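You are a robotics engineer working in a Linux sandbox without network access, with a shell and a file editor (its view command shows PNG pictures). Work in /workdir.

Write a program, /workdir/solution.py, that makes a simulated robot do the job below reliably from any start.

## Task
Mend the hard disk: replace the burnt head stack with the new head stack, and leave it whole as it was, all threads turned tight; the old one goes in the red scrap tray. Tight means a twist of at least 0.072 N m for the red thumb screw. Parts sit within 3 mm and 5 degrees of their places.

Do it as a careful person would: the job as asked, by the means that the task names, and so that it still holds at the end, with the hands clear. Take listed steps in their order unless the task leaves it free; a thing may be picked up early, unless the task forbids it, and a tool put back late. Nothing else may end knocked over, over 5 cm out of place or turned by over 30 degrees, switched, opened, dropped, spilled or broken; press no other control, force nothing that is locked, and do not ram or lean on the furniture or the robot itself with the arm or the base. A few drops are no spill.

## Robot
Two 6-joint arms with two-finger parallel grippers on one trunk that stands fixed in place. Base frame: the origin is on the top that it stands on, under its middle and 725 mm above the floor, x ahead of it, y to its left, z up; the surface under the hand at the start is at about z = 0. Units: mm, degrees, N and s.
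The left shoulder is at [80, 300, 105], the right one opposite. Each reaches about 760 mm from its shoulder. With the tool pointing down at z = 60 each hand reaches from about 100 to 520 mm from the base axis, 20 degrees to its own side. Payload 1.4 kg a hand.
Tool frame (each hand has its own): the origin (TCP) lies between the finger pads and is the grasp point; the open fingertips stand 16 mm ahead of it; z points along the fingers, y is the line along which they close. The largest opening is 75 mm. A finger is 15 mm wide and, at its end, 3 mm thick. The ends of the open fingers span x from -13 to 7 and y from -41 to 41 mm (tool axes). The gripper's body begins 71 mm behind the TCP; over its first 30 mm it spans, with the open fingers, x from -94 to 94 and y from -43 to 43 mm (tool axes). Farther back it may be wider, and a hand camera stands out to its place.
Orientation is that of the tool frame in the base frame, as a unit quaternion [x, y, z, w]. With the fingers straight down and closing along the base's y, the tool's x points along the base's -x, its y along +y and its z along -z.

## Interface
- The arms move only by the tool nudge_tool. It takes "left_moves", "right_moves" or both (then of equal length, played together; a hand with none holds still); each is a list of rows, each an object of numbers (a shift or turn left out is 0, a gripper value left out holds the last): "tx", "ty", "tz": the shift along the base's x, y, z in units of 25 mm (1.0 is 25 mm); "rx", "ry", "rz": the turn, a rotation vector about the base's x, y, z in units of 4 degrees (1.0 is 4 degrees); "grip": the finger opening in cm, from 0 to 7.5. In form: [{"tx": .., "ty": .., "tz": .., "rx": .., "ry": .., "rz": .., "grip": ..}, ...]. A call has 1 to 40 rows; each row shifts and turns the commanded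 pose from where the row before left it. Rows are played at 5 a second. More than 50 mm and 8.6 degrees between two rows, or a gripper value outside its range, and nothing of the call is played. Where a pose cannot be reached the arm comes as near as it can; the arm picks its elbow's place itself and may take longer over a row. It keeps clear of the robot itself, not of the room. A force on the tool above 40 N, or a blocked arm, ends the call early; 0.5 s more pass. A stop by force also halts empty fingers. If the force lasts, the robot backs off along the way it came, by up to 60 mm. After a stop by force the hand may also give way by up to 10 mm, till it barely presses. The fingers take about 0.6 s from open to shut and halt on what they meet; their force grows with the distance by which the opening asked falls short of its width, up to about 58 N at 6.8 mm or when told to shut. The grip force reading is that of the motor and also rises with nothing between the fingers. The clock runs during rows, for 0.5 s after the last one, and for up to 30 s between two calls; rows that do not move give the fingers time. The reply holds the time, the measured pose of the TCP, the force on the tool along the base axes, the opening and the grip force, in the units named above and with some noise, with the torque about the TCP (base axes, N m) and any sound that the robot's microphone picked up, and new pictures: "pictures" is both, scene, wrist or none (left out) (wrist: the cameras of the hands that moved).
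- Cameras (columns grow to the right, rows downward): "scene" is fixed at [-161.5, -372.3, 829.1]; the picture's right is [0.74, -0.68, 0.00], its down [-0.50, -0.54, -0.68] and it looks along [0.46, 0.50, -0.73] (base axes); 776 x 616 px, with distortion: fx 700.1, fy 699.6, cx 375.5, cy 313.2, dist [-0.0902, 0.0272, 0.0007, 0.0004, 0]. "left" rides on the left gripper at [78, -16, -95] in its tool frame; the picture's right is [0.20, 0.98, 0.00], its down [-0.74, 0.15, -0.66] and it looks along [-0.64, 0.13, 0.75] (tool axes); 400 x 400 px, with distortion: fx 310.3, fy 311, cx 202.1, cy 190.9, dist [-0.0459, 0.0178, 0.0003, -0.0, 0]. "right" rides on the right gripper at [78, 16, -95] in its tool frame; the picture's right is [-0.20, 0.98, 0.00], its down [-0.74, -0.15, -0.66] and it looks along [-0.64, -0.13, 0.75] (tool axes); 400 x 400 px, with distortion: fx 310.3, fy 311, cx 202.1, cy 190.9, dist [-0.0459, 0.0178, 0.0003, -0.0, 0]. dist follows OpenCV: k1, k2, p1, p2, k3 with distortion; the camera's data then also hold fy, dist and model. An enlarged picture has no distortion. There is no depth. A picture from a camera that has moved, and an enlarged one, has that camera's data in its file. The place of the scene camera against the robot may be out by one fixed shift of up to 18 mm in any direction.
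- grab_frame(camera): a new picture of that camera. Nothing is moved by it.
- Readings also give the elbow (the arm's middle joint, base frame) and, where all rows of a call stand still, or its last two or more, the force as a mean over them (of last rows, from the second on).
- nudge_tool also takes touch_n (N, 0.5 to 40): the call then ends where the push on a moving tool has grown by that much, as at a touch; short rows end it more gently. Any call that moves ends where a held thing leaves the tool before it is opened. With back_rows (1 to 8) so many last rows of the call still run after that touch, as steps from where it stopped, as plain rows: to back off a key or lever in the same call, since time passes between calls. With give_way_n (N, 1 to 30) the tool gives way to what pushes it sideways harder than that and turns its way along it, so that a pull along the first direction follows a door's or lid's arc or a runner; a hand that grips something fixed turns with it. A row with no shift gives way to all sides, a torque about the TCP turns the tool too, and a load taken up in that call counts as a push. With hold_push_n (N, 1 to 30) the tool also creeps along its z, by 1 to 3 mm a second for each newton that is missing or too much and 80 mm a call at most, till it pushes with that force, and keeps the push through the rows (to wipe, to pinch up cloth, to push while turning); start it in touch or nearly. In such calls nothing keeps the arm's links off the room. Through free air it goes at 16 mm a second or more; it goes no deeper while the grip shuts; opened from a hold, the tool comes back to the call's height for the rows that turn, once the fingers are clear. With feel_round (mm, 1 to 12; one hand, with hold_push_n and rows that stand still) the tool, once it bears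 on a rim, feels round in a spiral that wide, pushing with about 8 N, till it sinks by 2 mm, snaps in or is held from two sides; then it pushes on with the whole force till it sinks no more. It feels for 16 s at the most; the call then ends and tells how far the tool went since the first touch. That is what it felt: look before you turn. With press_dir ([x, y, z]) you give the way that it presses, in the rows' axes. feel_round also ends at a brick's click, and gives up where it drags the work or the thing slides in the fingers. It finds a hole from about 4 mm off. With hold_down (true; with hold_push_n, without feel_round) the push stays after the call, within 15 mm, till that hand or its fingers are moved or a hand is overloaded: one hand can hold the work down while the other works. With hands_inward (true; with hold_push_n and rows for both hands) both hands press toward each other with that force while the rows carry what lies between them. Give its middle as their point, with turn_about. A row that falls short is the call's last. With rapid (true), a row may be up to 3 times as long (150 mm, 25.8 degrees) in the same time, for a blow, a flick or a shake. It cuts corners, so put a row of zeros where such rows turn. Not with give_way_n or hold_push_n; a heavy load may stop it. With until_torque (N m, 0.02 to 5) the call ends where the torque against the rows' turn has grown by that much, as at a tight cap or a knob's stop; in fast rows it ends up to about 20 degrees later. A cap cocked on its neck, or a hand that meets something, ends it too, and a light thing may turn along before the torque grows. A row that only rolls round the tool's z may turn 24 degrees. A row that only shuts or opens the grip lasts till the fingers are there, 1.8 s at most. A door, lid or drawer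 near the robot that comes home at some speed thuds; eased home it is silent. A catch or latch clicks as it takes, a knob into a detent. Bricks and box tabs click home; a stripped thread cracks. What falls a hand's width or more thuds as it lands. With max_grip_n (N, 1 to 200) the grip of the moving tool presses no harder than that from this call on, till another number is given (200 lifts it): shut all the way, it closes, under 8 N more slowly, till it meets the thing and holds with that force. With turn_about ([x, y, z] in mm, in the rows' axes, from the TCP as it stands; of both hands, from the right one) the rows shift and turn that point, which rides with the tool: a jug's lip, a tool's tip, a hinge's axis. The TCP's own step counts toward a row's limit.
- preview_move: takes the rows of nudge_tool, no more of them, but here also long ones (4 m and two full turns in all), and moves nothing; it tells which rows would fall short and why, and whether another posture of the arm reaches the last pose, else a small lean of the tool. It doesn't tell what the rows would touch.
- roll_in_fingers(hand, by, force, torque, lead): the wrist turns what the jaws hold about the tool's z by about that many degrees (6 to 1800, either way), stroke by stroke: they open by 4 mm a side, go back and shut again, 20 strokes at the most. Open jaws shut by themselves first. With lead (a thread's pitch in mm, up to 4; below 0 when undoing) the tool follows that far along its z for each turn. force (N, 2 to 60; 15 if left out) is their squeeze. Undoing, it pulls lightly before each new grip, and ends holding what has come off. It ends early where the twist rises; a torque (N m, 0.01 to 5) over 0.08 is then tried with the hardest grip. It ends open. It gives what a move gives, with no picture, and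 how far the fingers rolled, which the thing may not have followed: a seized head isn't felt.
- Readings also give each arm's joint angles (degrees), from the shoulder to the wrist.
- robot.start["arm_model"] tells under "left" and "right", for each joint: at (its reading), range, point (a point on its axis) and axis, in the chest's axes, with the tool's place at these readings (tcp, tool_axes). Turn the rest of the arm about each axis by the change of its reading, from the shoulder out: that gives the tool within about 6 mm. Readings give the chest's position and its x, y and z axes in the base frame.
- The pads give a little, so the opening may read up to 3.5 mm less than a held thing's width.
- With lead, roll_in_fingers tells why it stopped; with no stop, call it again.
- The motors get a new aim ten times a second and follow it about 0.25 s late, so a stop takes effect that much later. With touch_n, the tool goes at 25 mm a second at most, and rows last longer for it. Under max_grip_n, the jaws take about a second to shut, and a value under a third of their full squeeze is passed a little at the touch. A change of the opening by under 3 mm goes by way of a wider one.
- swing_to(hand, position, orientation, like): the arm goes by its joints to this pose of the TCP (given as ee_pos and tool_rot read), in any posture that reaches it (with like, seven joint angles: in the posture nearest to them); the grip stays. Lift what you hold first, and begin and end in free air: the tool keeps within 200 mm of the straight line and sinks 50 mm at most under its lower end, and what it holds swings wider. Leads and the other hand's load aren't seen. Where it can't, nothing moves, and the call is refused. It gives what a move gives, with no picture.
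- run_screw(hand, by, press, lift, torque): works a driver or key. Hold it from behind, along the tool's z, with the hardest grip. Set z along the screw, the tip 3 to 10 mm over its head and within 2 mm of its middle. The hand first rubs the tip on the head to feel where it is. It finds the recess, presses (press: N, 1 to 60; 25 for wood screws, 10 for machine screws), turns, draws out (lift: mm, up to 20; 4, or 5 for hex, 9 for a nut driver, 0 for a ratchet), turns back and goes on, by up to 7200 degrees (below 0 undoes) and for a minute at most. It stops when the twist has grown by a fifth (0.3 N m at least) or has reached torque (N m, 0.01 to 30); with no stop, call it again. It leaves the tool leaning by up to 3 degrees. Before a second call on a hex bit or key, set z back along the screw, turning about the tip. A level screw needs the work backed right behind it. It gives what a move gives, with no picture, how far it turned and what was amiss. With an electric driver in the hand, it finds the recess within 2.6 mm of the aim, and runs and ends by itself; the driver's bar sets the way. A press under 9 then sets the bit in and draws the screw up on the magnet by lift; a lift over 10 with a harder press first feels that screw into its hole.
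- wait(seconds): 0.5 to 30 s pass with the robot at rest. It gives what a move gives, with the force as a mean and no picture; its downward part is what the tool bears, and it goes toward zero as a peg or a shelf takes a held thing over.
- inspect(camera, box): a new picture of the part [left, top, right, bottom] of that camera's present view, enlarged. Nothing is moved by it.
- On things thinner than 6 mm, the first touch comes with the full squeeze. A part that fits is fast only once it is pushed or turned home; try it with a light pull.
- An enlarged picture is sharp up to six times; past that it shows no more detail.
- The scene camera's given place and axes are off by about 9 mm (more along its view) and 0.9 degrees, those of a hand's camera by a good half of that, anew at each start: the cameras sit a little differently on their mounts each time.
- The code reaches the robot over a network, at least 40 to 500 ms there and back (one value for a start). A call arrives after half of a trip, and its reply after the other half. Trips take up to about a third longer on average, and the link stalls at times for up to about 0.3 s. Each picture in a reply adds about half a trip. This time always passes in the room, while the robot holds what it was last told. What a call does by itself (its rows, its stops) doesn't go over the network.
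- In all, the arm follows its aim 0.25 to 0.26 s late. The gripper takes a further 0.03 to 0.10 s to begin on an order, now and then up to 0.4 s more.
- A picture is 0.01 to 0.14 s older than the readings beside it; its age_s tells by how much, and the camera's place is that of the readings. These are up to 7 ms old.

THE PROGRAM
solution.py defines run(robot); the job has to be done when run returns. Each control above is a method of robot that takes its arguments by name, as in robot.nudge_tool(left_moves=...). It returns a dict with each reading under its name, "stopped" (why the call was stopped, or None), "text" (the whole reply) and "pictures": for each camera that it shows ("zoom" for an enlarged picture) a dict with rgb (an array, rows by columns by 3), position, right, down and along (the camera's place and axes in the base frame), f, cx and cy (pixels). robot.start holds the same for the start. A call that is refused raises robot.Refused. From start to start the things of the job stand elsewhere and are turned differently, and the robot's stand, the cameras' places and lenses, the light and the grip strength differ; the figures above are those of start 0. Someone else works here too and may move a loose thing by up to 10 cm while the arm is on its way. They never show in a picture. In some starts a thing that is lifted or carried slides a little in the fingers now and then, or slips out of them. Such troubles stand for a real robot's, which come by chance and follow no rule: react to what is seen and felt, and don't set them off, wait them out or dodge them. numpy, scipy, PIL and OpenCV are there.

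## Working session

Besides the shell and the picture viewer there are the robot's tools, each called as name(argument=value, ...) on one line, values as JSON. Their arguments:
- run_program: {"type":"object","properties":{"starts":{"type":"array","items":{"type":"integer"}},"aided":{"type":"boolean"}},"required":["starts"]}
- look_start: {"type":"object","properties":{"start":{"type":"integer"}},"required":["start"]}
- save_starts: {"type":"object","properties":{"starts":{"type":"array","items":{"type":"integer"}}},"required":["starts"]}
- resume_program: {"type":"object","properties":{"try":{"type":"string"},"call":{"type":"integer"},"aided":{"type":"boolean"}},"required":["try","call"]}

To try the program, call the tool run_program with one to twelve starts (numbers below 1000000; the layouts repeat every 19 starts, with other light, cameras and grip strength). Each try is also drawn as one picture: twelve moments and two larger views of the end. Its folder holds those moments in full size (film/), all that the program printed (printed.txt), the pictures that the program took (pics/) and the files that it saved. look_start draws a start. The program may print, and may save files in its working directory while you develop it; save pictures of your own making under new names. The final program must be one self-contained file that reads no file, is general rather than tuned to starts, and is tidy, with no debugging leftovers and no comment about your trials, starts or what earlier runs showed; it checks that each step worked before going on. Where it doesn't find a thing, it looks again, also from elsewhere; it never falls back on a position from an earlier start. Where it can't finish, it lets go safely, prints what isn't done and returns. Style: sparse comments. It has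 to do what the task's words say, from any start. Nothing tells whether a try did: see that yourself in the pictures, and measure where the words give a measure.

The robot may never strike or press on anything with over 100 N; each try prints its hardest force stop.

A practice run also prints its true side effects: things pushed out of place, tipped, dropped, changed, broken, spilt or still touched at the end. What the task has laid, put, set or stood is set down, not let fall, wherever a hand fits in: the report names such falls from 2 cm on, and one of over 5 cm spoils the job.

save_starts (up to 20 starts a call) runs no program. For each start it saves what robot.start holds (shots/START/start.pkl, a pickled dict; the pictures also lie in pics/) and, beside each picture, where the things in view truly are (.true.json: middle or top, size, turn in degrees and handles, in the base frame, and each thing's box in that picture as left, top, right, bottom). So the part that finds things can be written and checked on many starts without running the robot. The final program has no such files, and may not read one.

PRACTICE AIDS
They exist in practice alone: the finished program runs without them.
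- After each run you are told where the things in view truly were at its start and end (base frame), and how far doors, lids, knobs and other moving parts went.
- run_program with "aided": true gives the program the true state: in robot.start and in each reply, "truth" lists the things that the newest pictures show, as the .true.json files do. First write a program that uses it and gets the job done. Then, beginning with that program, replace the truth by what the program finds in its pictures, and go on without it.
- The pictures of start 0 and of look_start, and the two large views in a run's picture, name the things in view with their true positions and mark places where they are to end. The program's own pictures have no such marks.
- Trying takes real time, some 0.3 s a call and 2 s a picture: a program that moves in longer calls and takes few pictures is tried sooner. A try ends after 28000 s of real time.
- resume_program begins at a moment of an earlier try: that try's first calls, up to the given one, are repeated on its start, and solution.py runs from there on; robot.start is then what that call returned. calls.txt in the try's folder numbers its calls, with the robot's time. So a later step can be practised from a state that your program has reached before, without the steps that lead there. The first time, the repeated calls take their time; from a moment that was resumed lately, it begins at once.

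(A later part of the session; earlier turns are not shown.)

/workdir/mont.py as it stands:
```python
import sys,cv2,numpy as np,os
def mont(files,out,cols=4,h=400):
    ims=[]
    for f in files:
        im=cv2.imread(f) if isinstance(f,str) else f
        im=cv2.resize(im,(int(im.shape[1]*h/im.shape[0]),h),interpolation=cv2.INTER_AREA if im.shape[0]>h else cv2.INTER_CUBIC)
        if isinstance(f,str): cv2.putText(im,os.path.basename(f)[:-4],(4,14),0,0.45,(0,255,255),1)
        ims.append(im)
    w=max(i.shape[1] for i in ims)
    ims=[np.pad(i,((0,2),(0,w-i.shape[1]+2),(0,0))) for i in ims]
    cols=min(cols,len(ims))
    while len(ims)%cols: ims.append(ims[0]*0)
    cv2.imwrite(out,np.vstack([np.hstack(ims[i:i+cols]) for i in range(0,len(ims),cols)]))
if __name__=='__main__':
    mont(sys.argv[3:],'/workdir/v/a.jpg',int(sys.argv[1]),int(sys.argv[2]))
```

```bash
cd /workdir && cat src/e_hand.py
```

```text
# ---------------------------------------------------------------- cameras and hands

KNOWN = spread(1.5, 1.5, 1, 0.4, 0.4, 1)
ROUGH = spread(6, 6, 3, 1.5, 1.5, 5)
ASKEW = spread(6, 6, 6, 8, 8, 6)
TUMBLED = spread(8, 8, 8, 14, 14, 12)
SLIDES = spread(0.6, 0.5, 0.6, 0.5, 1, 1), spread(2.5, 0.7, 2.5, 2, 6, 4), spread(5, 1.5, 5, 8, 14, 10)
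PROBES = [np.zeros(3)] * 2 + [r * heading(a) for r, first in ((1, 0), (1.8, 45)) for a in first + np.array([0, 180, 90, 270])]


def grasp(z, yaw=0.0, lean=0.0, x=0.0):
    """The tool's pose on a thing. At yaw 180 the camera is on the thing's +x side; a lean below 0 lowers the camera."""
    return pose([x, 0, z], rotz(yaw) @ DOWN @ rotm([0, lean, 0])) @ pose(-PAD)


class Thing:
    """`fitting` are the grasps with which it is built in, `moving` more with which it can be moved, best first."""

    def __init__(self, name, shape, mark=None, fitting=(), moving=(), widths=(0, 0), opening=0.0, force=35.0, height=TRAVEL):
        self.name, self.shape, self.mark = name, shape, mark
        self.fitting, self.moving = list(fitting), [*fitting, *moving]
        self.widths, self.opening, self.force, self.height = widths, opening, force, height
        self.showing, self.T, self.seated = shape, None, False

    @property
    def middle(self):
        return apply(self.T, self.shape.middle)

    def copy(self, T=None):
        twin = copy.copy(self)
        twin.T = self.T if T is None else T
        return twin

    def distance(self, points):
        return self.shape.distance(apply(inv(self.T), points)).min()


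def best_fit(pics, shape, T, doubts, enough=0.85, best=None):
    """Fits with ever more doubt about the guess till most of the outline is found."""
    for doubt in doubts:
        if best is None or best.quality < enough:
            fit = Fit(pics, shape, T, doubt, tries=2500)
            fit = Fit(pics, shape, fit.T, doubt, coarse=False)
            if best is None or fit.quality > best.quality + 0.04:
                best = fit
    note_fit(best, pics, T)  # dev
    return best


class Eye:
    def __init__(self, robot, name):
        self.robot, self.name = robot, name
        self.wide = Picture(robot.start["pictures"][name])

    def picture(self, box=None):
        box = [0, 0, *self.wide.size] if box is None else box
        pic = Picture(self.robot.inspect(camera=self.name, box=[int(b) for b in box])["pictures"]["zoom"])
        note_pic(self, pic)  # dev
        return pic

    def zoom(self, point, radius):
        P, size = apply(inv(self.camera), point), self.wide.size
        half = size * np.clip(radius * self.wide.f / max(P[2], 1) / size.min(), 1 / 12, 1 / 2)
        uv = self.wide.project(P).clip(half, size - half)
        return self.picture([*(uv - half), *(uv + half)])

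    def close_up(self, thing):
        return self.zoom(thing.middle, thing.shape.radius + 14)

    def measure(self, thing, doubts=(KNOWN, ROUGH), least=0.55):
        """Updates the thing's pose if it is seen near where it was thought to be, and tells how well, else 0."""
        fit = best_fit([self.close_up(thing)], thing.showing, inv(self.camera) @ thing.T, doubts)
        log("  measure", self.name, thing.name, fit.quality, fit.count, pose_twist(inv(thing.T) @ self.camera @ fit.T))  # dev
        if fit.quality < least:
            return 0
        thing.T = self.camera @ fit.T
        return fit.quality

    def spot(self, thing, views, doubts=(ROUGH, ASKEW, TUMBLED)):
        """Seeks the thing in views, each a picture with the middle and half width of a square on the table."""
        found = [f for pic, centre, half in views for f in sweep(pic, self.camera, thing.mark or thing.shape, centre, half)]
        found.sort(key=lambda f: -f[0])
        log("  spot", thing.name, [(round(float(s), 2), T[:2, 3].round().tolist()) for s, T in found[:5]])  # dev
        best = 0
        for score, T in found[:5]:
            likely = thing.copy(T)
            if best < 0.8 and score > max(0.3, found[0][0] - 0.2):
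                quality = self.measure(likely, doubts, 0.65)
                best, thing.T = max((best, thing.T), (quality, likely.T), key=lambda f: f[0])
        return best


class Overhead(Eye):
    def __init__(self, robot):
        super().__init__(robot, "scene")
        self.camera = self.wide.given

    def survey(self):
        centres = [np.array([x, y, 0.0]) for x in (160, 390) for y in (-160, 70, 300)]
        return [(self.zoom(centre, 215), centre, 120) for centre in centres]

    def bare_mat(self):
        """Gives a function that tells how far the mat is bare round points."""
        cell, corner = 3, np.array([0, -330, 0])
        grid = corner + cell * np.stack(np.meshgrid(range(200), range(260), 0, indexing="ij"), -1)[:, :, 0]
        maps, shown = plan_view(self.picture(), self.camera, grid, 1.5)
        green = maps[GREEN - 1]
        bare = shown & (green > 0.45 * np.percentile(green[shown], 75))
        room = cell * cv2.distanceTransform(np.pad(bare, 1).astype(np.uint8), cv2.DIST_L2, 5)
        return lambda X: room[tuple(np.moveaxis(((X - corner)[..., :2] / cell + 1.5).astype(int).clip(0, bare.shape), -1, 0))]


class Hand(Arm, Eye):
    def __init__(self, robot, side):
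        Arm.__init__(self, robot, side)
        Eye.__init__(self, robot, side)
        self.mount = inv(self.kin.home) @ self.wide.given
        self.held, self.hold = None, None
        self.mounted = self.aligned = False

    @property
    def camera(self):
        return self.tool @ self.mount

    @property
    def load(self):
        return self.tool @ self.hold

    def picture(self, box=None):
        pic = super().picture(box)
        pic.blockers = [hull_planes(apply(inv(self.mount), hull), 1.2) for hull in hand_hulls(self.opening)]
        return pic

    def past_load(self, pic):
        """Marks what the held thing hides in the picture."""
        if self.held:
            pic.blockers += [hull_planes(apply(inv(self.mount) @ self.hold, c), 0.8) for c in self.held.shape.corners]
        return pic

    def close_up(self, thing):
        return self.past_load(super().close_up(thing))

    def find_mount(self):
        """Finds from the fingers' outline how the camera sits on the hand."""
        if self.mounted:
            return
        pics = [Eye.picture(self), Eye.picture(self, np.tile(self.wide.size, 2) * [0.175, 0.075, 0.825, 0.725])]
        fit = Fit(pics, fingers(self.opening, -LIGHT), inv(self.mount), spread(4, 4, 4, 0.2, 0.2, 0.2))
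        fit = Fit(pics, fingers(self.opening, ANY), fit.T, spread(2, 2, 2, 0.2, 0.2, 0.2), coarse=False)
        log("mount", self.side, pose_twist(inv(self.mount) @ inv(fit.T)), fit.quality)  # dev
        if fit.quality > 0.8:
            self.mount, self.mounted = inv(fit.T), True

    def sight(self, landmark):
        """Corrects the arm's model by a look at a thing whose place is known."""
        H = adjoint(inv(landmark.T) @ self.tool) @ self.kin.sensitivity(self.q)
        doubt = H @ self.kin.cov @ H.T + spread(1, 1, 1, 0.3, 0.3, 0.3)
        pic = self.past_load(self.picture())
        fit = best_fit([pic], landmark.shape, inv(self.camera) @ landmark.T, (doubt, 2 * doubt, 5 * doubt), 0.65)
        log("  sight", self.side, fit.quality, fit.count, pose_twist(inv(landmark.T) @ self.camera @ fit.T))  # dev
        if fit.quality > 0.5:
            noise = np.linalg.inv(fit.info + 1e-3 * np.eye(6)) + spread(0.15, 0.15, 0.1, 0.04, 0.04, 0.06)
            self.kin.learn(self.q, self.mount @ fit.T, landmark.T, noise)
        return fit.quality > 0.5

    def facing(self, point, roll=0.0):
        """An upright frame at a point, in which a grasp of yaw 0 takes about that roll of the wrist."""
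        return pose(point, rotz(bearing(point - self.foot) + roll))

    def view_of(self, point, rolls=(0, 50, -50, 90, -90), height=80.0):
        """A pose over the point from which the camera sees it, or None."""
        poses = (self.facing([*point[:2], 0], roll) @ grasp(height, lean=lean) for lean in (0, -12, 12, -24) for roll in rolls)
        return next((T for T in poses if self.posture(T, 6) is not None), None)

    def close_in(self, thing, grip, look, opening):
        """Lowers the open fingers round the thing and shuts them. `look` renews what is known of its place."""
        self.grip(opening)
        self.go(shifted(thing.T @ grip, UP * 28))
        require(look(), f"the {thing.name} is not seen where it was")
        self.hover(thing.T @ grip, 11)
        require(look(), f"the {thing.name} is not seen where it was")
        self.settle(thing.T @ grip, PAD, 0.45, 1.5)
        self.dip((self.tool - thing.T @ grip)[2, 3], PAD)
        look()
        self.settle(thing.T @ grip, PAD, 1, 2.5, 0.9)
        self.close_on(thing)

    def close_on(self, thing):
        self.grip(0, thing.force)
        log(" close", thing.name, self.opening, self.reply[self.side + "_grasp_force"], apply(inv(thing.T) @ self.tool, PAD))  # dev
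        require(thing.widths[0] < self.opening < thing.widths[1], f"the fingers did not close on the {thing.name}")
        self.held, self.hold = thing, inv(self.tool) @ thing.T

    def check_hold(self):
        """Sees how the held thing now lies in the fingers."""
        thing = self.held
        pic = self.zoom(apply(self.load, thing.shape.middle), thing.shape.radius + 10)
        H, T = adjoint(inv(self.hold) @ pose(PAD)), inv(self.mount) @ self.hold
        doubts = [H @ slide @ H.T for slide in SLIDES]
        fit = best_fit([pic], thing.shape, T, doubts, 0.75, Fit([pic], thing.shape, T, doubts[0], coarse=False))
        log("  hold", thing.name, fit.quality, fit.count, pose_twist(inv(self.hold) @ self.mount @ fit.T), self.opening)  # dev
        require(fit.quality > 0.4 and self.opening > thing.widths[0], f"the {thing.name} is not seen in the fingers")
        self.hold = self.mount @ fit.T
        thing.T = self.load

    def carry(self, place):
        self.go(place @ inv(self.hold), self.held.height)
        self.check_hold()

    def let_go(self):
        thing = self.held
        thing.T, self.held = self.load, None
        self.grip(self.opening + 5)
        self.rise(20)
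        self.grip(max(thing.opening, 34))

    def set_down(self, place):
        """Stands the held thing on a level surface and sees that it stays."""
        thing = self.held
        self.carry(shifted(place, UP * 26))
        self.hover(place @ inv(self.hold), 5)
        for _ in range(4):
            before = self.load[2, 3]
            self.dip(5, PAD)
            log("  down", self.load[:3, 3] - place[:3, 3])  # dev
            if before - self.load[2, 3] < 2.5:
                break
        self.let_go()
        require(self.measure(thing, (KNOWN, ROUGH, ASKEW), 0.4), f"the {thing.name} is not where it was set down")

    def insert(self, seat, entry, look, play, turn=5.0):
        """Lowers the held thing to `seat()`. It meets its guide `entry` mm above that, and may be off by `play` there."""
        def over(height, aside=(0, 0, 0)):
            return seat() @ pose(UP * height + aside) @ inv(self.hold)

        def height():
            return (inv(seat()) @ self.load)[2, 3]

        self.carry(shifted(seat(), UP * (entry + 14)))
        require(look(), f"the place for the {self.held.name} is not seen")
        for probe in PROBES:
            self.hover(over(entry, probe * play), 3.5)
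            self.check_hold()
            look()
            if height() < entry + 1.2:
                self.dip(-2.5, PAD)
            self.settle(over(entry, probe * play), self.hold[:3, 3], play / 4, turn)
            self.dip(height() - entry + 5, self.hold[:3, 3])
            log(" peck", probe, pose_twist(inv(seat()) @ self.load), height() - entry)  # dev
            if height() < entry - 2.7:
                self.move(over(-2, probe * play), 2.5, 0)
                log(" home", pose_twist(inv(seat()) @ self.load))  # dev
                if height() < 2:
                    return
            self.rise(entry + 3 - height(), 3)
        raise Failure(f"the {self.held.name} does not go into its place")

    def ring(self, head, rolls, q=None):
        """The joints' way round an upright screw from one roll to another; `head` is the grasp at roll 0."""
        centre = pose(apply(head, PAD))
        turns = rolls[0] + eased(abs(rolls[1] - rolls[0]) / 21) * (rolls[1] - rolls[0])
        return self.trace([centre @ flat_pose(0, 0, 0, turn) @ inv(centre) @ head for turn in turns], q)

    def stroke(self, head, rolls, force, bias):
        """Grips, turns from one roll to the other, opens and comes back."""
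        out = self.ring(shifted(head, -UP), rolls)
        back = self.ring(shifted(head, bias), rolls[::-1], out[-1])
        turning, lean = self.leading(out, self.q, self.aim - self.q)
        returning, lean = self.leading(back, out[-1], lean)
        self.play([0, *turning, 28, *returning, back[-1] + lean], (out + back)[:-2], max_grip_n=force)
```

```bash
cd /workdir && cat src/f_job.py
```

```text
# ---------------------------------------------------------------- the job

HEAD = 16.0  # how far above its tip a screw is held
LEANS = (0, -12, 12, -24, 24, -36)


class Job:
    def __init__(self, robot):
        self.left, self.right, self.scene = Hand(robot, "left"), Hand(robot, "right"), Overhead(robot)
        self.disk = Thing("disk", cradle().plus(cover(), COVER_SEAT))
        self.holder, self.tray, self.stand = Thing("screw holder", holder()), Thing("tray", tray()), Thing("stand", stand())
        self.cover = Thing("cover", cover(), None, [grasp(27.5, 270, lean) for lean in (-8, -20)],
                           [grasp(27.5, yaw, lean) for lean in (0, -20) for yaw in range(0, 360, 45)], (14, 19), 32, 45, 76)
        self.magnet = Thing("magnet", magnet(), None, [grasp(8, 180, -27) @ pose(-2.5 * UP)],
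                            [grasp(10, yaw, lean) for lean in LEANS for yaw in (180, 0)], (38, 43), 52, 50, 64)
        by_hub = [grasp(12.3, 180, x=-2.5)]
        anyhow = [grasp(z, yaw, lean, x) for z, x in ((12, 0), (14, 0), (10, 14), (12, 14)) for lean in LEANS for yaw in (180, 0)]
        self.new = Thing("new head stack", stack(LIGHT), stack(LIGHT).only("wire", "bore"), by_hub, anyhow, (5, 16), 23, 40, 78)
        self.burnt = Thing("burnt head stack", stack(0), None, by_hub, anyhow, (5, 16), 23, 40, 66)
        self.screws = [Thing(f"screw {k + 1}", screw(), widths=(11.5, 15.5), opening=28, force=30) for k in range(4)]
        for thing in self.screws:
            thing.showing = thing.shape.only("head")

    @property
    def things(self):
        return [self.disk, self.holder, self.tray, self.stand, self.cover, self.magnet, self.new, self.burnt, *self.screws]

    def seats(self):
        return [(self.cover, COVER_SEAT), (self.magnet, MAGNET_SEAT), (self.burnt, STACK_SEAT), (self.new, STACK_SEAT),
                *((thing, flat_pose(*post, SCREW_HOME)) for thing, post in zip(self.screws, POSTS))]

    def seat_of(self, thing):
        return self.disk.T @ dict(self.seats())[thing]

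    def note(self, thing, seated):
        """Keeps the disk's shape in step with what is built in."""
        thing.seated = seated
        shape = cradle() if self.cover.seated else body()
        for part, seat in self.seats():
            if part.seated and (part is self.cover or part in self.screws or not self.cover.seated):
                shape = shape.plus(part.shape, seat, part is self.cover)
        self.disk.shape = shape

    # ---- finding things

    def park(self):
        self.right.park()
        self.left.park()

    def use(self, hand):
        """Clears the other arm away; at first use, learns this arm's errors from looks at the disk."""
        (self.right if hand is self.left else self.left).park()
        if not hand.aligned:
            views = [hand.view_of(self.disk.middle, [roll], 90) for roll in (0, 65, -65)]
            seen = 0
            for view in (view for view in views if view is not None):
                hand.travel(view, 100)
                hand.find_mount()
                seen += hand.mounted and hand.sight(self.disk)
            require(seen > 1, f"the {hand.side} hand does not see the disk")
            hand.aligned = True

    def survey(self):
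        disk, scene, hand = self.disk, self.scene, self.left
        hand.find_mount()
        self.right.find_mount()
        self.park()
        views = scene.survey()
        require(scene.spot(disk, views, [ROUGH, ASKEW]), "the disk is not found")
        level = flat_pose(*disk.T[:2, 3], 0, yaw_of(disk.T))
        scene.camera, disk.T = level @ inv(disk.T) @ scene.camera, level
        for thing in (self.holder, self.tray, self.stand, self.new):
            scene.spot(thing, views)
        seen, view = disk.copy(), hand.view_of(disk.middle, height=100)
        require(view is not None, "the disk is out of reach")
        hand.travel(view, 100)
        require(hand.measure(seen, [spread(s, s, 8, 4, 4, 5) for s in (15, 25, 40)]), "the left hand does not see the disk")
        shift = (seen.T - disk.T)[:3, 3] * [1, 1, 0]
        scene.camera = shifted(scene.camera, shift)
        for thing in self.things:
            thing.T = None if thing.T is None else shifted(thing.T, shift)
        for thing in (self.cover, self.magnet, self.burnt, *self.screws):
            thing.T = self.seat_of(thing)
            self.note(thing, True)
        self.use(hand)

    def look_for(self, thing, point):
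        """Seeks the thing round a point with the camera of a hand that gets there."""
        for hand in (self.left, self.right):
            view = hand.view_of(point)
            if view is not None:
                self.use(hand)
                hand.travel(view)
                if thing.T is not None and norm(thing.middle - point) < 20 and hand.measure(thing, (ROUGH, ASKEW, TUMBLED), 0.8):
                    return hand
                pic = hand.picture()
                return hand if hand.spot(thing, [(pic, point + 60 * heading(a), 45) for a in range(45, 360, 90)]) else None

    def find(self, thing):
        """Looks where the thing was, then from overhead, then all over the table. Gives the hand that sees it."""
        def guesses():
            if thing.T is not None:
                yield thing.middle
            self.park()
            if self.scene.spot(thing, self.scene.survey()):
                yield thing.middle
            tour = [apply(self.disk.T, [x, y, 0]) for y in range(240, -250, -120) for x in (-130, 0, 130)[::(-1) ** (y // 120 % 2)]]
            for point in tour:
                if self.look_for(thing, point):
                    yield thing.middle

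        for point in guesses():
            hand = self.look_for(thing, point)
            if hand:
                return hand
        raise Failure(f"the {thing.name} is not found")

    # ---- moving loose things

    def usable(self, hand, thing, grasps):
        """The grasps that the hand reaches with room for its fingers, the best first."""
        others = [other for other in self.things if other is not thing and other.T is not None and not other.seated
                  and other.distance(thing.middle) < 130]
        rated = []
        for rank, grip in enumerate(grasps):
            tool = thing.T @ grip
            points = apply(tool, np.vstack([finger_points(thing.opening), finger_points(thing.widths[1]), HAND_POINTS[64:]]))
            room = min([points[:, 2].min() + 1] + [other.distance(points) for other in others])
            if room > 0.5 and hand.reaches(tool):
                rated.append((rank / len(grasps) + max(0, 2.5 - room) + 4 * (1 + tool[2, 2]), grip))
        return sorted(rated, key=lambda r: r[0])

    def free_place(self, thing, room, near, yaws, suits):
        """The bare spot nearest to a point where the thing can stand, of those that suit."""
        grid = np.array([[x, y, 0.0] for x in range(90, 480, 15) for y in range(-240, 380, 15)])
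        outline = np.vstack([s * thing.shape.rows[::3, :3] for s in (1, 0.75, 0.5, 0.25)])
        places = [(norm(p - near) + 8 * rank, p, yaw) for rank, yaw in enumerate(yaws)
                  for p in grid[room(grid[:, None] + outline @ rotz(yaw).T).min(1) > 14]]
        places = (flat_pose(*p, yaw) for _, p, yaw in sorted(places, key=lambda p: p[0]))
        return next((place for place in places if suits(place)), None)

    def pick(self, hand, thing, grip):
        self.use(hand)
        hand.close_in(thing, grip, lambda: hand.measure(thing, (KNOWN, ROUGH, ASKEW)), thing.opening)
        hand.rise(20)
        hand.check_hold()

    def lay_ready(self, thing):
        """Moves the thing till the left hand can take it as it has to be built in, and gives that grasp."""
        for _ in range(3):
            hand = self.find(thing)
            for other in (self.holder, self.stand, self.tray):
                if other.T is not None and other.distance(thing.middle) < 40:
                    hand.measure(other)
            fitting = self.usable(self.left, thing, thing.fitting)
            if fitting and fitting[0][0] < 1 and tilt_of(thing.T) < 6 and thing.T[2, 3] < 8:
                return fitting[0][1]
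            self.shift(thing)
        raise Failure(f"the {thing.name} cannot be laid ready")

    def shift(self, thing):
        self.park()
        room, seat = self.scene.bare_mat(), self.seat_of(thing)
        yaws = yaw_of(seat) + np.array([0, 30, -30, 60, 90, -60, 120, 150])
        ways = [(cost + 0.3 * (hand is self.right), hand, grip)
                for hand in (self.left, self.right) for cost, grip in self.usable(hand, thing, thing.moving)]
        log("ways", len(ways), sorted(round(float(w[0]), 2) for w in ways)[:5])  # dev
        for _, hand, grip in sorted(ways, key=lambda way: way[0])[:8]:
            place = self.free_place(thing, room, apply(self.disk.T, [-110, 100, 0]), yaws, lambda T: hand.reaches(T @ grip)
                                    and all(self.left.reaches(T @ flat_pose(0, 0, 0, a) @ thing.fitting[0]) for a in (-12, 12)))
            if place is not None:
                log("shift", hand.side, pose_twist(grip @ pose(PAD, DOWN)), "to", place[:2, 3], yaw_of(place))  # dev
                self.pick(hand, thing, grip)
                return hand.set_down(place)
        raise Failure(f"no hand gets at the {thing.name}")

    def take(self, thing):
        if self.left.held is not thing:
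            self.pick(self.left, thing, self.lay_ready(thing))

    def spare_place(self, thing, near):
        """A place on the mat for a part that comes out of the disk, and the grasp for it."""
        self.park()
        room, seat = self.scene.bare_mat(), self.seat_of(thing)
        for grip in thing.fitting:
            place = self.free_place(thing, room, apply(self.disk.T, near), yaw_of(seat) + np.array([0, 20, -20, 45, 90]),
                                    lambda T: self.left.reaches(T @ grip))
            if place is not None:
                return place, grip
        raise Failure(f"there is no room for the {thing.name}")

    # ---- screws

    def sight(self):
        return self.left.sight(self.disk)

    def head_grasp(self, thing):
        """The grasp of a screw that is home, at roll 0, and the rolls between which the hand can turn it."""
        hand, point, rolls, best = self.left, self.seat_of(thing)[:3, 3], np.arange(-135, 136, 5), None
        for lean in (-8, -14, 0, 8):
            postures = [hand.posture(hand.facing(point + 3 * UP, roll) @ grasp(HEAD, lean=lean), 5) for roll in rolls]
            barred = rolls[[q is None for q in postures]]
            span = barred[barred < 0].max(initial=-140) + 5, barred[barred >= 0].min(initial=140) - 5
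            if best is None or np.ptp(span) > np.ptp(best[1]) + 20:
                best = hand.facing(point) @ grasp(HEAD, lean=lean), span
            if np.ptp(best[1]) > 190:
                break
        require(np.ptp(best[1]) > 60, f"the {thing.name} is out of reach")
        return best

    def screw_rise(self, thing):
        """How far the screw stands above its tight place."""
        hand, seat = self.left, self.seat_of(thing)
        require(self.sight() and hand.measure(thing, [spread(0.4, 0.4, 2, 0.5, 0.5, 0.01)]), f"the {thing.name} is not seen")
        rise = thing.T[2, 3] - seat[2, 3]
        log(" rise", thing.name, thing.T[:3, 3] - seat[:3, 3])  # dev
        thing.T = shifted(seat, UP * rise)
        return rise

    def straddle(self, thing, head, roll):
        """Brings the open fingers round the head of a screw in the disk."""
        hand, head = self.left, shifted(head, (thing.T - self.seat_of(thing))[:3, 3])
        if norm(apply(hand.tool, PAD) - apply(head, PAD)) > 6:
            hand.grip(thing.opening)
            hand.go(shifted(head, UP * 20))
            require(self.sight(), "the disk is not seen")
            hand.move(shifted(head, UP * 2))
        now = wrap(bearing(hand.tool[:3, 1]) - bearing(head[:3, 1]))
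        path = hand.ring(head, (now, roll))
        if abs(now - roll) > 8:
            hand.follow(path)
        goal = hand.kin.true(path[-1])[0]
        rise = self.screw_rise(thing)
        hand.settle(goal, PAD, 0.8, 5, 0.8)
        return rise

    def spin(self, thing, head, rolls, rise, strokes, forces):
        hand, bias = self.left, np.zeros(3)
        for k in range(strokes):
            rise = np.clip(rise + (rolls[1] - rolls[0]) / 360 * PITCH, 0, THREAD)
            hand.stroke(shifted(head, UP * rise), rolls, forces[k > 0], bias)
            require(not hand.heard("crack"), f"the thread of the {thing.name} cracked")
            miss = apply(hand.tool, PAD) - apply(head, PAD) - UP * rise
            log("  stroke", miss)  # dev
            bias = (bias - 0.6 * miss).clip(-4, 4)
        thing.T = shifted(self.seat_of(thing), UP * rise)

    def unscrew(self, thing):
        hand, (head, rolls) = self.left, self.head_grasp(thing)
        lead, rise = np.ptp(rolls) / 360 * PITCH, self.straddle(thing, head, rolls[0])
        for _ in range(4):
            self.spin(thing, head, rolls, rise, max(2, int((THREAD - rise) / lead + 2)), (45, 25))
            rise = self.straddle(thing, head, rolls[0])
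            if rise > THREAD - 0.5:
                hand.close_on(thing)
                hand.follow(hand.ring(shifted(head, UP * rise), (rolls[0], min(40, rolls[1]))), 0)
                if self.draw_out(thing, self.cover):
                    return
                rise = self.straddle(thing, head, rolls[0])
        raise Failure(f"the {thing.name} does not come loose")

    def draw_out(self, thing, host):
        """Lifts the held part out. If what it sat in comes along, sets both back and lets go."""
        hand, start, under = self.left, self.left.tool, host.copy()
        hand.rise(12, 2)
        lifted = start[2, 3] + 12.5 - hand.tool[2, 3]
        if hand.measure(under, (KNOWN, spread(2, 2, 4, 3, 3, 1))):
            lifted = apply(under.T @ inv(host.T), thing.T[:3, 3])[2] - thing.T[2, 3]
        log(" host lifted", lifted, start[2, 3] + 12 - hand.tool[2, 3])  # dev
        if lifted > 3:
            hand.move(shifted(start, -UP), 2, 0)
            hand.let_go()
            return False
        self.note(thing, False)
        hand.move(shifted(start, UP * 18), 3, 0)
        hand.check_hold()
        return True

    def hole(self, thing):
        return self.holder.T @ pose([HOLDER_HOLES[self.screws.index(thing)], 0, 4])

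    def upright(self, point):
        """A pose at the point for the held screw, in which the hand reaches it."""
        hand = self.left
        for roll in (0, 30, -30, 60, -60, 90, -90):
            place = hand.facing(point, roll + 90 - bearing(inv(hand.hold)[:3, 1]))
            if hand.reaches(place @ inv(hand.hold)):
                return place[:3, :3]
        raise Failure(f"the place for the {hand.held.name} is out of reach")

    def remove_screw(self, thing):
        hand = self.left
        self.use(hand)
        if thing.seated:
            self.unscrew(thing)
        require(hand.held is thing, f"the {thing.name} is lost")
        R = self.upright(self.hole(thing)[:3, 3])
        hand.insert(lambda: pose(self.hole(thing)[:3, 3], R), 8, lambda: hand.measure(self.holder), 0.8)
        hand.let_go()
        require(hand.measure(thing) and norm((thing.T - self.hole(thing))[:3, 3]) < 4, f"the {thing.name} is not in the holder")

    def fit_screw(self, thing):
        hand, seat = self.left, self.seat_of(thing)
        self.use(hand)
        head, rolls = self.head_grasp(thing)
        if not thing.seated:
            if hand.held is not thing:
                thing.T = hand.facing(thing.T[:3, 3])
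                self.pick(hand, thing, inv(hand.facing(seat[:3, 3])) @ head)
            mouth = shifted(seat, UP * THREAD)[:3, 3]
            R = self.upright(mouth)
            hand.insert(lambda: pose(mouth, R), 4.7, self.sight, 0.8)
            now = wrap(bearing(hand.tool[:3, 1]) - bearing(head[:3, 1]))
            hand.follow(hand.ring(pose(mouth - 2 * UP, R) @ inv(hand.hold), (0, rolls[0] + 10 - now)), 0)
            hand.held, thing.T = None, pose(mouth)
            hand.grip(thing.opening)
            self.note(thing, True)
        self.tighten(thing, head, rolls[::-1])

    def tighten(self, thing, head, rolls):
        hand, lead = self.left, np.ptp(rolls) / 360 * PITCH
        rise = self.straddle(thing, head, rolls[0])
        for _ in range(3):
            self.spin(thing, head, rolls, rise, int(rise / lead + 1.5), (14, 14))
            rise = self.straddle(thing, head, rolls[0])
            if rise < 0.5:
                break
        else:
            raise Failure(f"the {thing.name} does not go down")
        for force in (0, 14, 25, 0, 25):  # dev
            log("twist", force, self.twist(head, force))  # dev
        self.screw_rise(thing)
        hand.rise(20)

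    def twist(self, head, force):
        """Turns slowly with that grip, and tells by how many degrees the wrist's roll trails its aim."""
        hand, lags = self.left, []
        hand.follow(hand.ring(head, (wrap(bearing(hand.tool[:3, 1]) - bearing(head[:3, 1])), 40)))
        hand.grip(0, force) if force else None
        for roll in (40, 20, 0, -20):
            path = [q for k in range(4) for q in hand.ring(head, (roll - 5 * k, roll - 5 * k - 5))[-1:]]
            aims, lean = hand.leading(path, hand.q, hand.aim - hand.q)
            hand.play(aims + [path[-1] + lean], path)
            lags.append((hand.aim - hand.q)[ROLL])
            log("   ", hand.aim - hand.q, hand.reply["left_ft_torque"], hand.reply["left_wrist_force"])  # dev
        hand.grip(28)
        return np.array(lags)

    # ---- cover, magnet and head stacks

    def remove_cover(self):
        hand, thing = self.left, self.cover
        if thing.seated:
            self.place, grip = self.spare_place(thing, [0, -135, 0])
            hand.close_in(thing, grip, self.sight, thing.opening)
            self.note(thing, False)
            hand.rise(22, 3)
            hand.check_hold()
        if hand.held:
            hand.set_down(self.place)
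        hand.travel(hand.view_of(self.disk.middle))
        require(self.sight(), "the open disk is not seen")

    def remove_magnet(self):
        hand, thing = self.left, self.magnet
        if thing.seated:
            self.place, grip = self.spare_place(thing, [-115, 0, 0])
            self.pull_magnet(grip)
        self.use(hand)
        if hand.held:
            hand.set_down(self.place)

    def pull_magnet(self, grip):
        """The magnet holds harder than the disk weighs, so the right hand keeps the disk down."""
        hand, helper, thing, axes = self.left, self.right, self.magnet, self.disk.T[:3, :3]
        press = self.disk.T @ pose([-48, -42.5, 15.9], rotz(-97) @ rotm([0, 47, 0]) @ rotz(90) @ DOWN) @ pose(-TIP * UP)
        aside = shifted(press, axes @ [-8, -60, 45])
        self.use(helper)
        helper.grip(0, 10)
        helper.travel(aside)
        helper.sight(self.disk)
        hand.close_in(thing, grip, self.sight, thing.opening)
        for step in ([0, -6, 12], [0, 0, 4]):
            helper.move(shifted(press, axes @ step), 8)
            helper.sight(self.disk)
        helper.move(shifted(press, -UP), 3, 0)
        resting, start, slack = helper.aim, hand.tool, hand.aim
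        try:
            helper.ease_to(resting + helper.strain(axes @ [0, 4, -18], TIP * UP), 8)
            pull = hand.strain(unit(2 * UP - start[:3, 2]), PAD)
            for force in range(5, 20):
                hand.ease_to(slack + force * pull, 1)
                log("  pull", force, (hand.tool - start)[:3, 3])  # dev
                if hand.heard("pop") or hand.tool[2, 3] > start[2, 3] + 4.5:
                    break
            else:
                hand.ease_to(slack)
                hand.let_go()
                raise Failure("the magnet does not come off")
            hand.move(shifted(start, UP * 14), 3, 0)
            self.note(thing, False)
        finally:
            helper.ease_to(resting)
            helper.move(shifted(press, axes @ [0, -15, 15]))
            helper.move(aside)
        helper.park()
        hand.check_hold()

    def scrap_stack(self):
        hand, thing = self.left, self.burnt
        self.find(self.tray)
        self.use(hand)
        if thing.seated:
            hand.close_in(thing, pose([0, 0.5, 0]) @ thing.fitting[0], self.sight, 19)
            require(self.draw_out(thing, self.disk), "the burnt head stack sticks")
        self.take(thing)
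        for roll in (0, 30, -30, 60, -60):
            place = hand.facing(apply(self.tray.T, 4 * UP), roll + 180) @ pose(thing.shape.middle * [-1, 0, 0])
            if hand.reaches(place @ inv(hand.hold)):
                break
        hand.carry(shifted(place, UP * 30))
        before = self.tray.middle
        require(hand.measure(self.tray) and norm(self.tray.middle - before) < 10, "the tray is not where it was")
        hand.set_down(place)

    def check_seated(self, thing, within):
        require(self.sight() and self.left.measure(thing), f"the {thing.name} is not seen in its place")
        miss = pose_twist(inv(self.seat_of(thing)) @ thing.T)
        log("seated", thing.name, miss)  # dev
        require(norm(miss[:3]) < within and norm(miss[3:]) < 4, f"the {thing.name} does not sit in its place")
        thing.T = self.seat_of(thing)

    def fit_stack(self):
        hand, thing = self.left, self.new
        self.take(thing)
        hand.insert(lambda: self.seat_of(thing), 11, self.sight, 0.9, 0.5)
        hand.let_go()
        self.note(thing, True)
        self.check_seated(thing, 2.5)

    def fit_magnet(self):
        hand, thing = self.left, self.magnet
        self.take(thing)
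        hand.insert(lambda: self.seat_of(thing), 5, self.sight, 0.7, 0.6)
        slack = hand.aim
        for force in (4, 8, 12):
            hand.ease_to(slack + hand.strain(-force * unit(2 * UP - hand.tool[:3, 2]), PAD), 3)
            log("  push", force, pose_twist(inv(self.seat_of(thing)) @ hand.load))  # dev
        hand.ease_to(slack)
        hand.let_go()
        self.note(thing, True)
        self.check_seated(thing, 2.5)

    def fit_cover(self):
        hand, thing, seat = self.left, self.cover, self.seat_of(self.cover)
        self.take(thing)
        for aside in (-50, -30):
            hand.carry(seat @ pose([0, aside, 24]))
            self.sight()
        hand.insert(lambda: seat, 15, lambda: True, 1.3, 0.3)
        hand.let_go()
        self.note(thing, True)
        self.check_seated(thing, 2.5)

    # ---- the whole

    def recover(self):
        """Frees the hands after a failed step; a thing that is still in the fingers stays there."""
        for hand in (self.right, self.left):
            if hand.held and hand.opening < hand.held.widths[0]:
                hand.held = None
            if not hand.held and hand.tool[2, 3] < TRAVEL:
                hand.grip(min(hand.opening + 6, 75))
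            if hand.tool[2, 3] < TRAVEL - 20:
                hand.rise(20)

    def attempt(self, name, step, *things):
        for _ in range(TRIES):
            try:
                step(*things)
                return True
            except Failure as failure:
                print(f"Trouble in the step '{name}': {failure}.")
                log("FAIL", name, failure)  # dev
                with contextlib.suppress(Failure):
                    self.recover()
        return False

    def work(self):
        steps = [("find the disk", self.survey),
                 ("lay the new head stack ready", self.lay_ready, self.new),
                 ("find the screw holder", self.find, self.holder),
                 *((f"take out {thing.name}", self.remove_screw, thing) for thing in self.screws),
                 ("take off the cover", self.remove_cover),
                 ("take off the magnet", self.remove_magnet),
                 ("put the burnt head stack in the tray", self.scrap_stack),
                 ("fit the new head stack", self.fit_stack),
                 ("fit the magnet", self.fit_magnet),
                 ("fit the cover", self.fit_cover),
                 *((f"fit and tighten {thing.name}", self.fit_screw, thing) for thing in self.screws)]
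        for k, step in enumerate(steps):
            if not checkpoint(self, k, step[0]): continue  # dev
            if not self.attempt(*step):
                print("Not done: " + "; ".join(step[0] for step in steps[k:]) + ".")
                break
        else:
            print("The disk is mended.")
        self.park()


TRIES = 2


def run(robot):
    Job(robot).work()
```

```bash
cd /workdir && cat dev.py exp/off.py sh.py; ls runs | tail -20; ls exp
```

```text
import pickle,traceback,time,os
np.set_printoptions(precision=2,suppress=True,linewidth=220)
DEV=dict(resume=None,stop=None,only=None);REC=[];SHOTS=[];FITS=[];_f=[]
def log(*a):
    if not _f:_f.append(open('log.txt','w'))
    print(*[round(float(x),2) if isinstance(x,(float,np.floating)) else x for x in a],f'#{len(SHOTS)-1}',file=_f[0],flush=True)
class Rec:
    def __init__(s,r): s.r=r;s.start=r.start;s.Refused=r.Refused;s.last=r.start
    def __getattr__(s,k):
        fn=getattr(s.r,k)
        def call(**kw):
            t=time.time();out=fn(**kw);REC.append((k,kw,{**{a:b for a,b in out.items() if a!='pictures'},'real':time.time()-t}));s.last=out
            if k=='inspect':
                z=out['pictures']['zoom'];SHOTS.append(dict(side=kw['camera'],shot={a:b for a,b in z.items() if a!='rgb'},jpg=cv2.imencode('.jpg',np.asarray(z['rgb'],np.uint8)[:,:,::-1],[1,96,cv2.IMWRITE_JPEG_SAMPLING_FACTOR,cv2.IMWRITE_JPEG_SAMPLING_FACTOR_444])[1],truth=out.get('truth'),call=len(REC),tag=''))
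            for l in out['text'].split('\n'):
                if l.startswith('heard'):log('   ***',l)
            if out.get('stopped'):log('   *** stopped',out['stopped'])
            return out
        return call
def truth(name,rep=None): return [o for o in ((rep or SHOTS[-1]).get('truth') or []) if o['name']==name and 'centre' in o]
def note_pic(eye,pic):
    pic.n=len(SHOTS)-1;SHOTS[-1].update(cam=eye.camera,**{k:getattr(eye,k) for k in('mount','opening','q','hold') if hasattr(eye,k)},held=getattr(getattr(eye,'held',None),'name',None))
def note_fit(fit,pics,T):
    p=pics[0];keep,uv,n,kind,_=fit.shape.edges(p,fit.T);ok=np.zeros(0,bool)
    if len(keep): off,sc=find_edges(p,uv,n,kind,3);ok=(sc>.2)&(abs(off)<1.5)
    FITS.append(dict(n=p.n,names=sorted(set(fit.shape.names)),guess=T,T=fit.T,uv=uv.astype(np.float32),ok=ok,quality=fit.quality))
def state_of(job):
    def plain(v):
        if isinstance(v,Thing): return ('THING',v.name)
        if isinstance(v,Kinematics): return ('KIN',v.__dict__)
        return v
    def ok(v): return not isinstance(v,(Shape,Picture,Rec,Eye)) and not callable(v) and not (isinstance(v,(list,tuple)) and any(isinstance(x,(Thing,Eye)) for x in v))
    S={n:{k:plain(v) for k,v in o.__dict__.items() if ok(v)} for n,o in dict(job=job,left=job.left,right=job.right,scene=job.scene).items()}
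    S['things']={t.name:{k:v for k,v in t.__dict__.items() if k in('T','seated','lost')} for t in things_of(job)};return S
def things_of(job): return list({t.name:t for v in job.__dict__.values() for t in (v if isinstance(v,(list,tuple)) else [v]) if isinstance(t,Thing)}.values())
def restore(job,S):
    T={t.name:t for t in things_of(job)}
    for n,o in dict(job=job,left=job.left,right=job.right,scene=job.scene).items():
        for k,v in S[n].items():
            if isinstance(v,tuple) and len(v)==2 and isinstance(v[0],str) and v[0]=='KIN': o.kin.__dict__.update(v[1])
            else: setattr(o,k,T[v[1]] if isinstance(v,tuple) and len(v)==2 and isinstance(v[0],str) and v[0]=='THING' else v)
    for k,v in S['things'].items():
        if k in T:T[k].__dict__.update(v)
class Halt(BaseException): pass
def checkpoint(job,i,name):
    if i<DEV.get('first',0): return False
    log('STEP',i,name,'calls',DEV.get('calls',0)+len(REC),'clock',job.left.robot.last.get('clock'))
    pickle.dump(dict(state=state_of(job),calls=DEV.get('calls',0)+len(REC)),open(f'ck{i}.pkl','wb'))
    if DEV['stop'] is not None and i>=DEV['stop']: raise Halt
    return DEV['only'] is None or i in DEV['only']
def main(job): job.work()
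def run(robot):
    robot=Rec(robot)
    try:
        if DEV['resume']:
            d,i=DEV['resume'];robot.start=pickle.load(open(f'/workdir/runs/{d}/start.pkl','rb'))
        pickle.dump(robot.start,open('start.pkl','wb'));job=Job(robot)
        if DEV['resume']:
            C=pickle.load(open(f'/workdir/runs/{d}/ck{i}.pkl','rb'));restore(job,C['state']);DEV.update(first=i,calls=C['calls'])
        main(job)
    except Halt: pass
    except Exception: log(traceback.format_exc());print('EXC',traceback.format_exc()[-300:])
    log('END clock',robot.last.get('clock'),'cpu',time.process_time())
    pickle.dump(dict(rec=REC,shots=SHOTS,fits=FITS),open('rec.pkl','wb'))
import sys,pickle,time,glob; sys.path[:0]=['exp','.']
for f in sorted(glob.glob('src/[a-z]_*.py'))+['dbg.py','dev.py']: exec(compile(open(f).read(),f,'exec'))
from mont import mont
from sh import load,img,rgb_of,folder
def log(*a): pass
def note_fit(*a): pass
def pic_of(s):
    p=Picture({**s['shot'],'rgb':rgb_of(s)})
    if 'mount' in s:p.blockers=[hull_planes(apply(inv(s['mount']),h),1.2) for h in hand_hulls(s['opening'])]
    return p
def back(p,T,uv,z):
    C=inv(T);d=C[:3,:3]@p.rays(uv);return C[:3,3]+d*(z-C[2,3])/d[2]
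class Dummy: pass
def job_of(run,i):
    r=Dummy();r.start=pickle.load(open(folder(run)+'/start.pkl','rb'));j=Job(r);restore(j,pickle.load(open(folder(run)+f'/ck{i}.pkl','rb'))['state']);return j
import pickle,sys,cv2,glob,numpy as np
from mont import mont
def folder(run):
    if '_' not in run: a,b=run.split('.');run=f'{int(a):03d}_start{b}'
    return f'/workdir/runs/{run}'
def load(run): return pickle.load(open(folder(run)+'/rec.pkl','rb'))
def rgb_of(s): return cv2.imdecode(s['jpg'],1)[:,:,::-1] if 'jpg' in s else s['shot']['rgb']
def img(s,i='',fits=(),k=2):
    im=np.clip(255*(rgb_of(s)[:,:,::-1]/255.)**.8,0,255).astype(np.uint8);im=cv2.resize(im,None,fx=k,fy=k,interpolation=cv2.INTER_CUBIC);t=''
    for f in fits:
        t+=f" {f['quality']:.2f}"
        for p,o in zip(f['uv'],f['ok']): cv2.circle(im,tuple(int(round(a)) for a in ((p+.5)*k-.5)*16),26,(0,255,255) if o else (255,0,255),-1,cv2.LINE_AA,4)
    cv2.putText(im,f"{i} {s['tag']}{t}",(4,30),0,1.1,(0,0,0),5);cv2.putText(im,f"{i} {s['tag']}{t}",(4,30),0,1.1,(0,255,255),2);return im
if __name__=='__main__':
    # sh.py cols h  RUN.START idx... [RUN.START idx...]  (suffix p = plain)
    out=[]
    for a in sys.argv[3:]:
        if '.' in a or '_' in a: D=load(a);S=D['shots'];r=a.split('.')[-1];continue
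        plain=a.endswith('p');a=a.rstrip('p')
        idx=list(range(len(S)))[slice(*[int(x) if x else None for x in a.split(':')])] if ':' in a else [int(a)%len(S)]
        out+=[img(S[i],f'{r}#{i}',[f for f in D.get('fits',[]) if f['n']==i and not plain]) for i in idx]
    mont(out,'/workdir/v/a.jpg',int(sys.argv[1]),int(sys.argv[2]))
021_start11
021_start13
021_start17
021_start2
021_start3
021_start6
021_start7
021_start8
021_start9
022_start0
022_start6
023_start0
023_start3
024_start0
024_start11
024_start17
024_start2
024_start3
024_start7
024_start8
a1.py
a2.py
base.py
bound.pkl
e10.py
e11.py
e12.py
e13.py
e14.py
e15.py
e16.py
e17.py
e9.py
fing.py
g1.py
g2.py
g2a.py
g2b.py
g2c.py
g2d.py
g2e.py
g2f.py
g2g.py
g3.py
g4.py
g5.py
g6.py
geo1.pkl
geo1.py
geo2.pkl
geo2.py
geo3.pkl
geo4.py
geo5.pkl
geo5.py
geo6.py
geo7.py
geo8.py
geo9.py
j1.py
j2.py
j3.py
kin0.py
kin1.py
off.py
p1.py
p2.py
p3.py
p4.py
p5.py
q1.py
q2.py
q3.py
q4.py
q5.py
q6.py
q7.py
r_full.py
s1.py
t0.py
t1.py
v1.py
```

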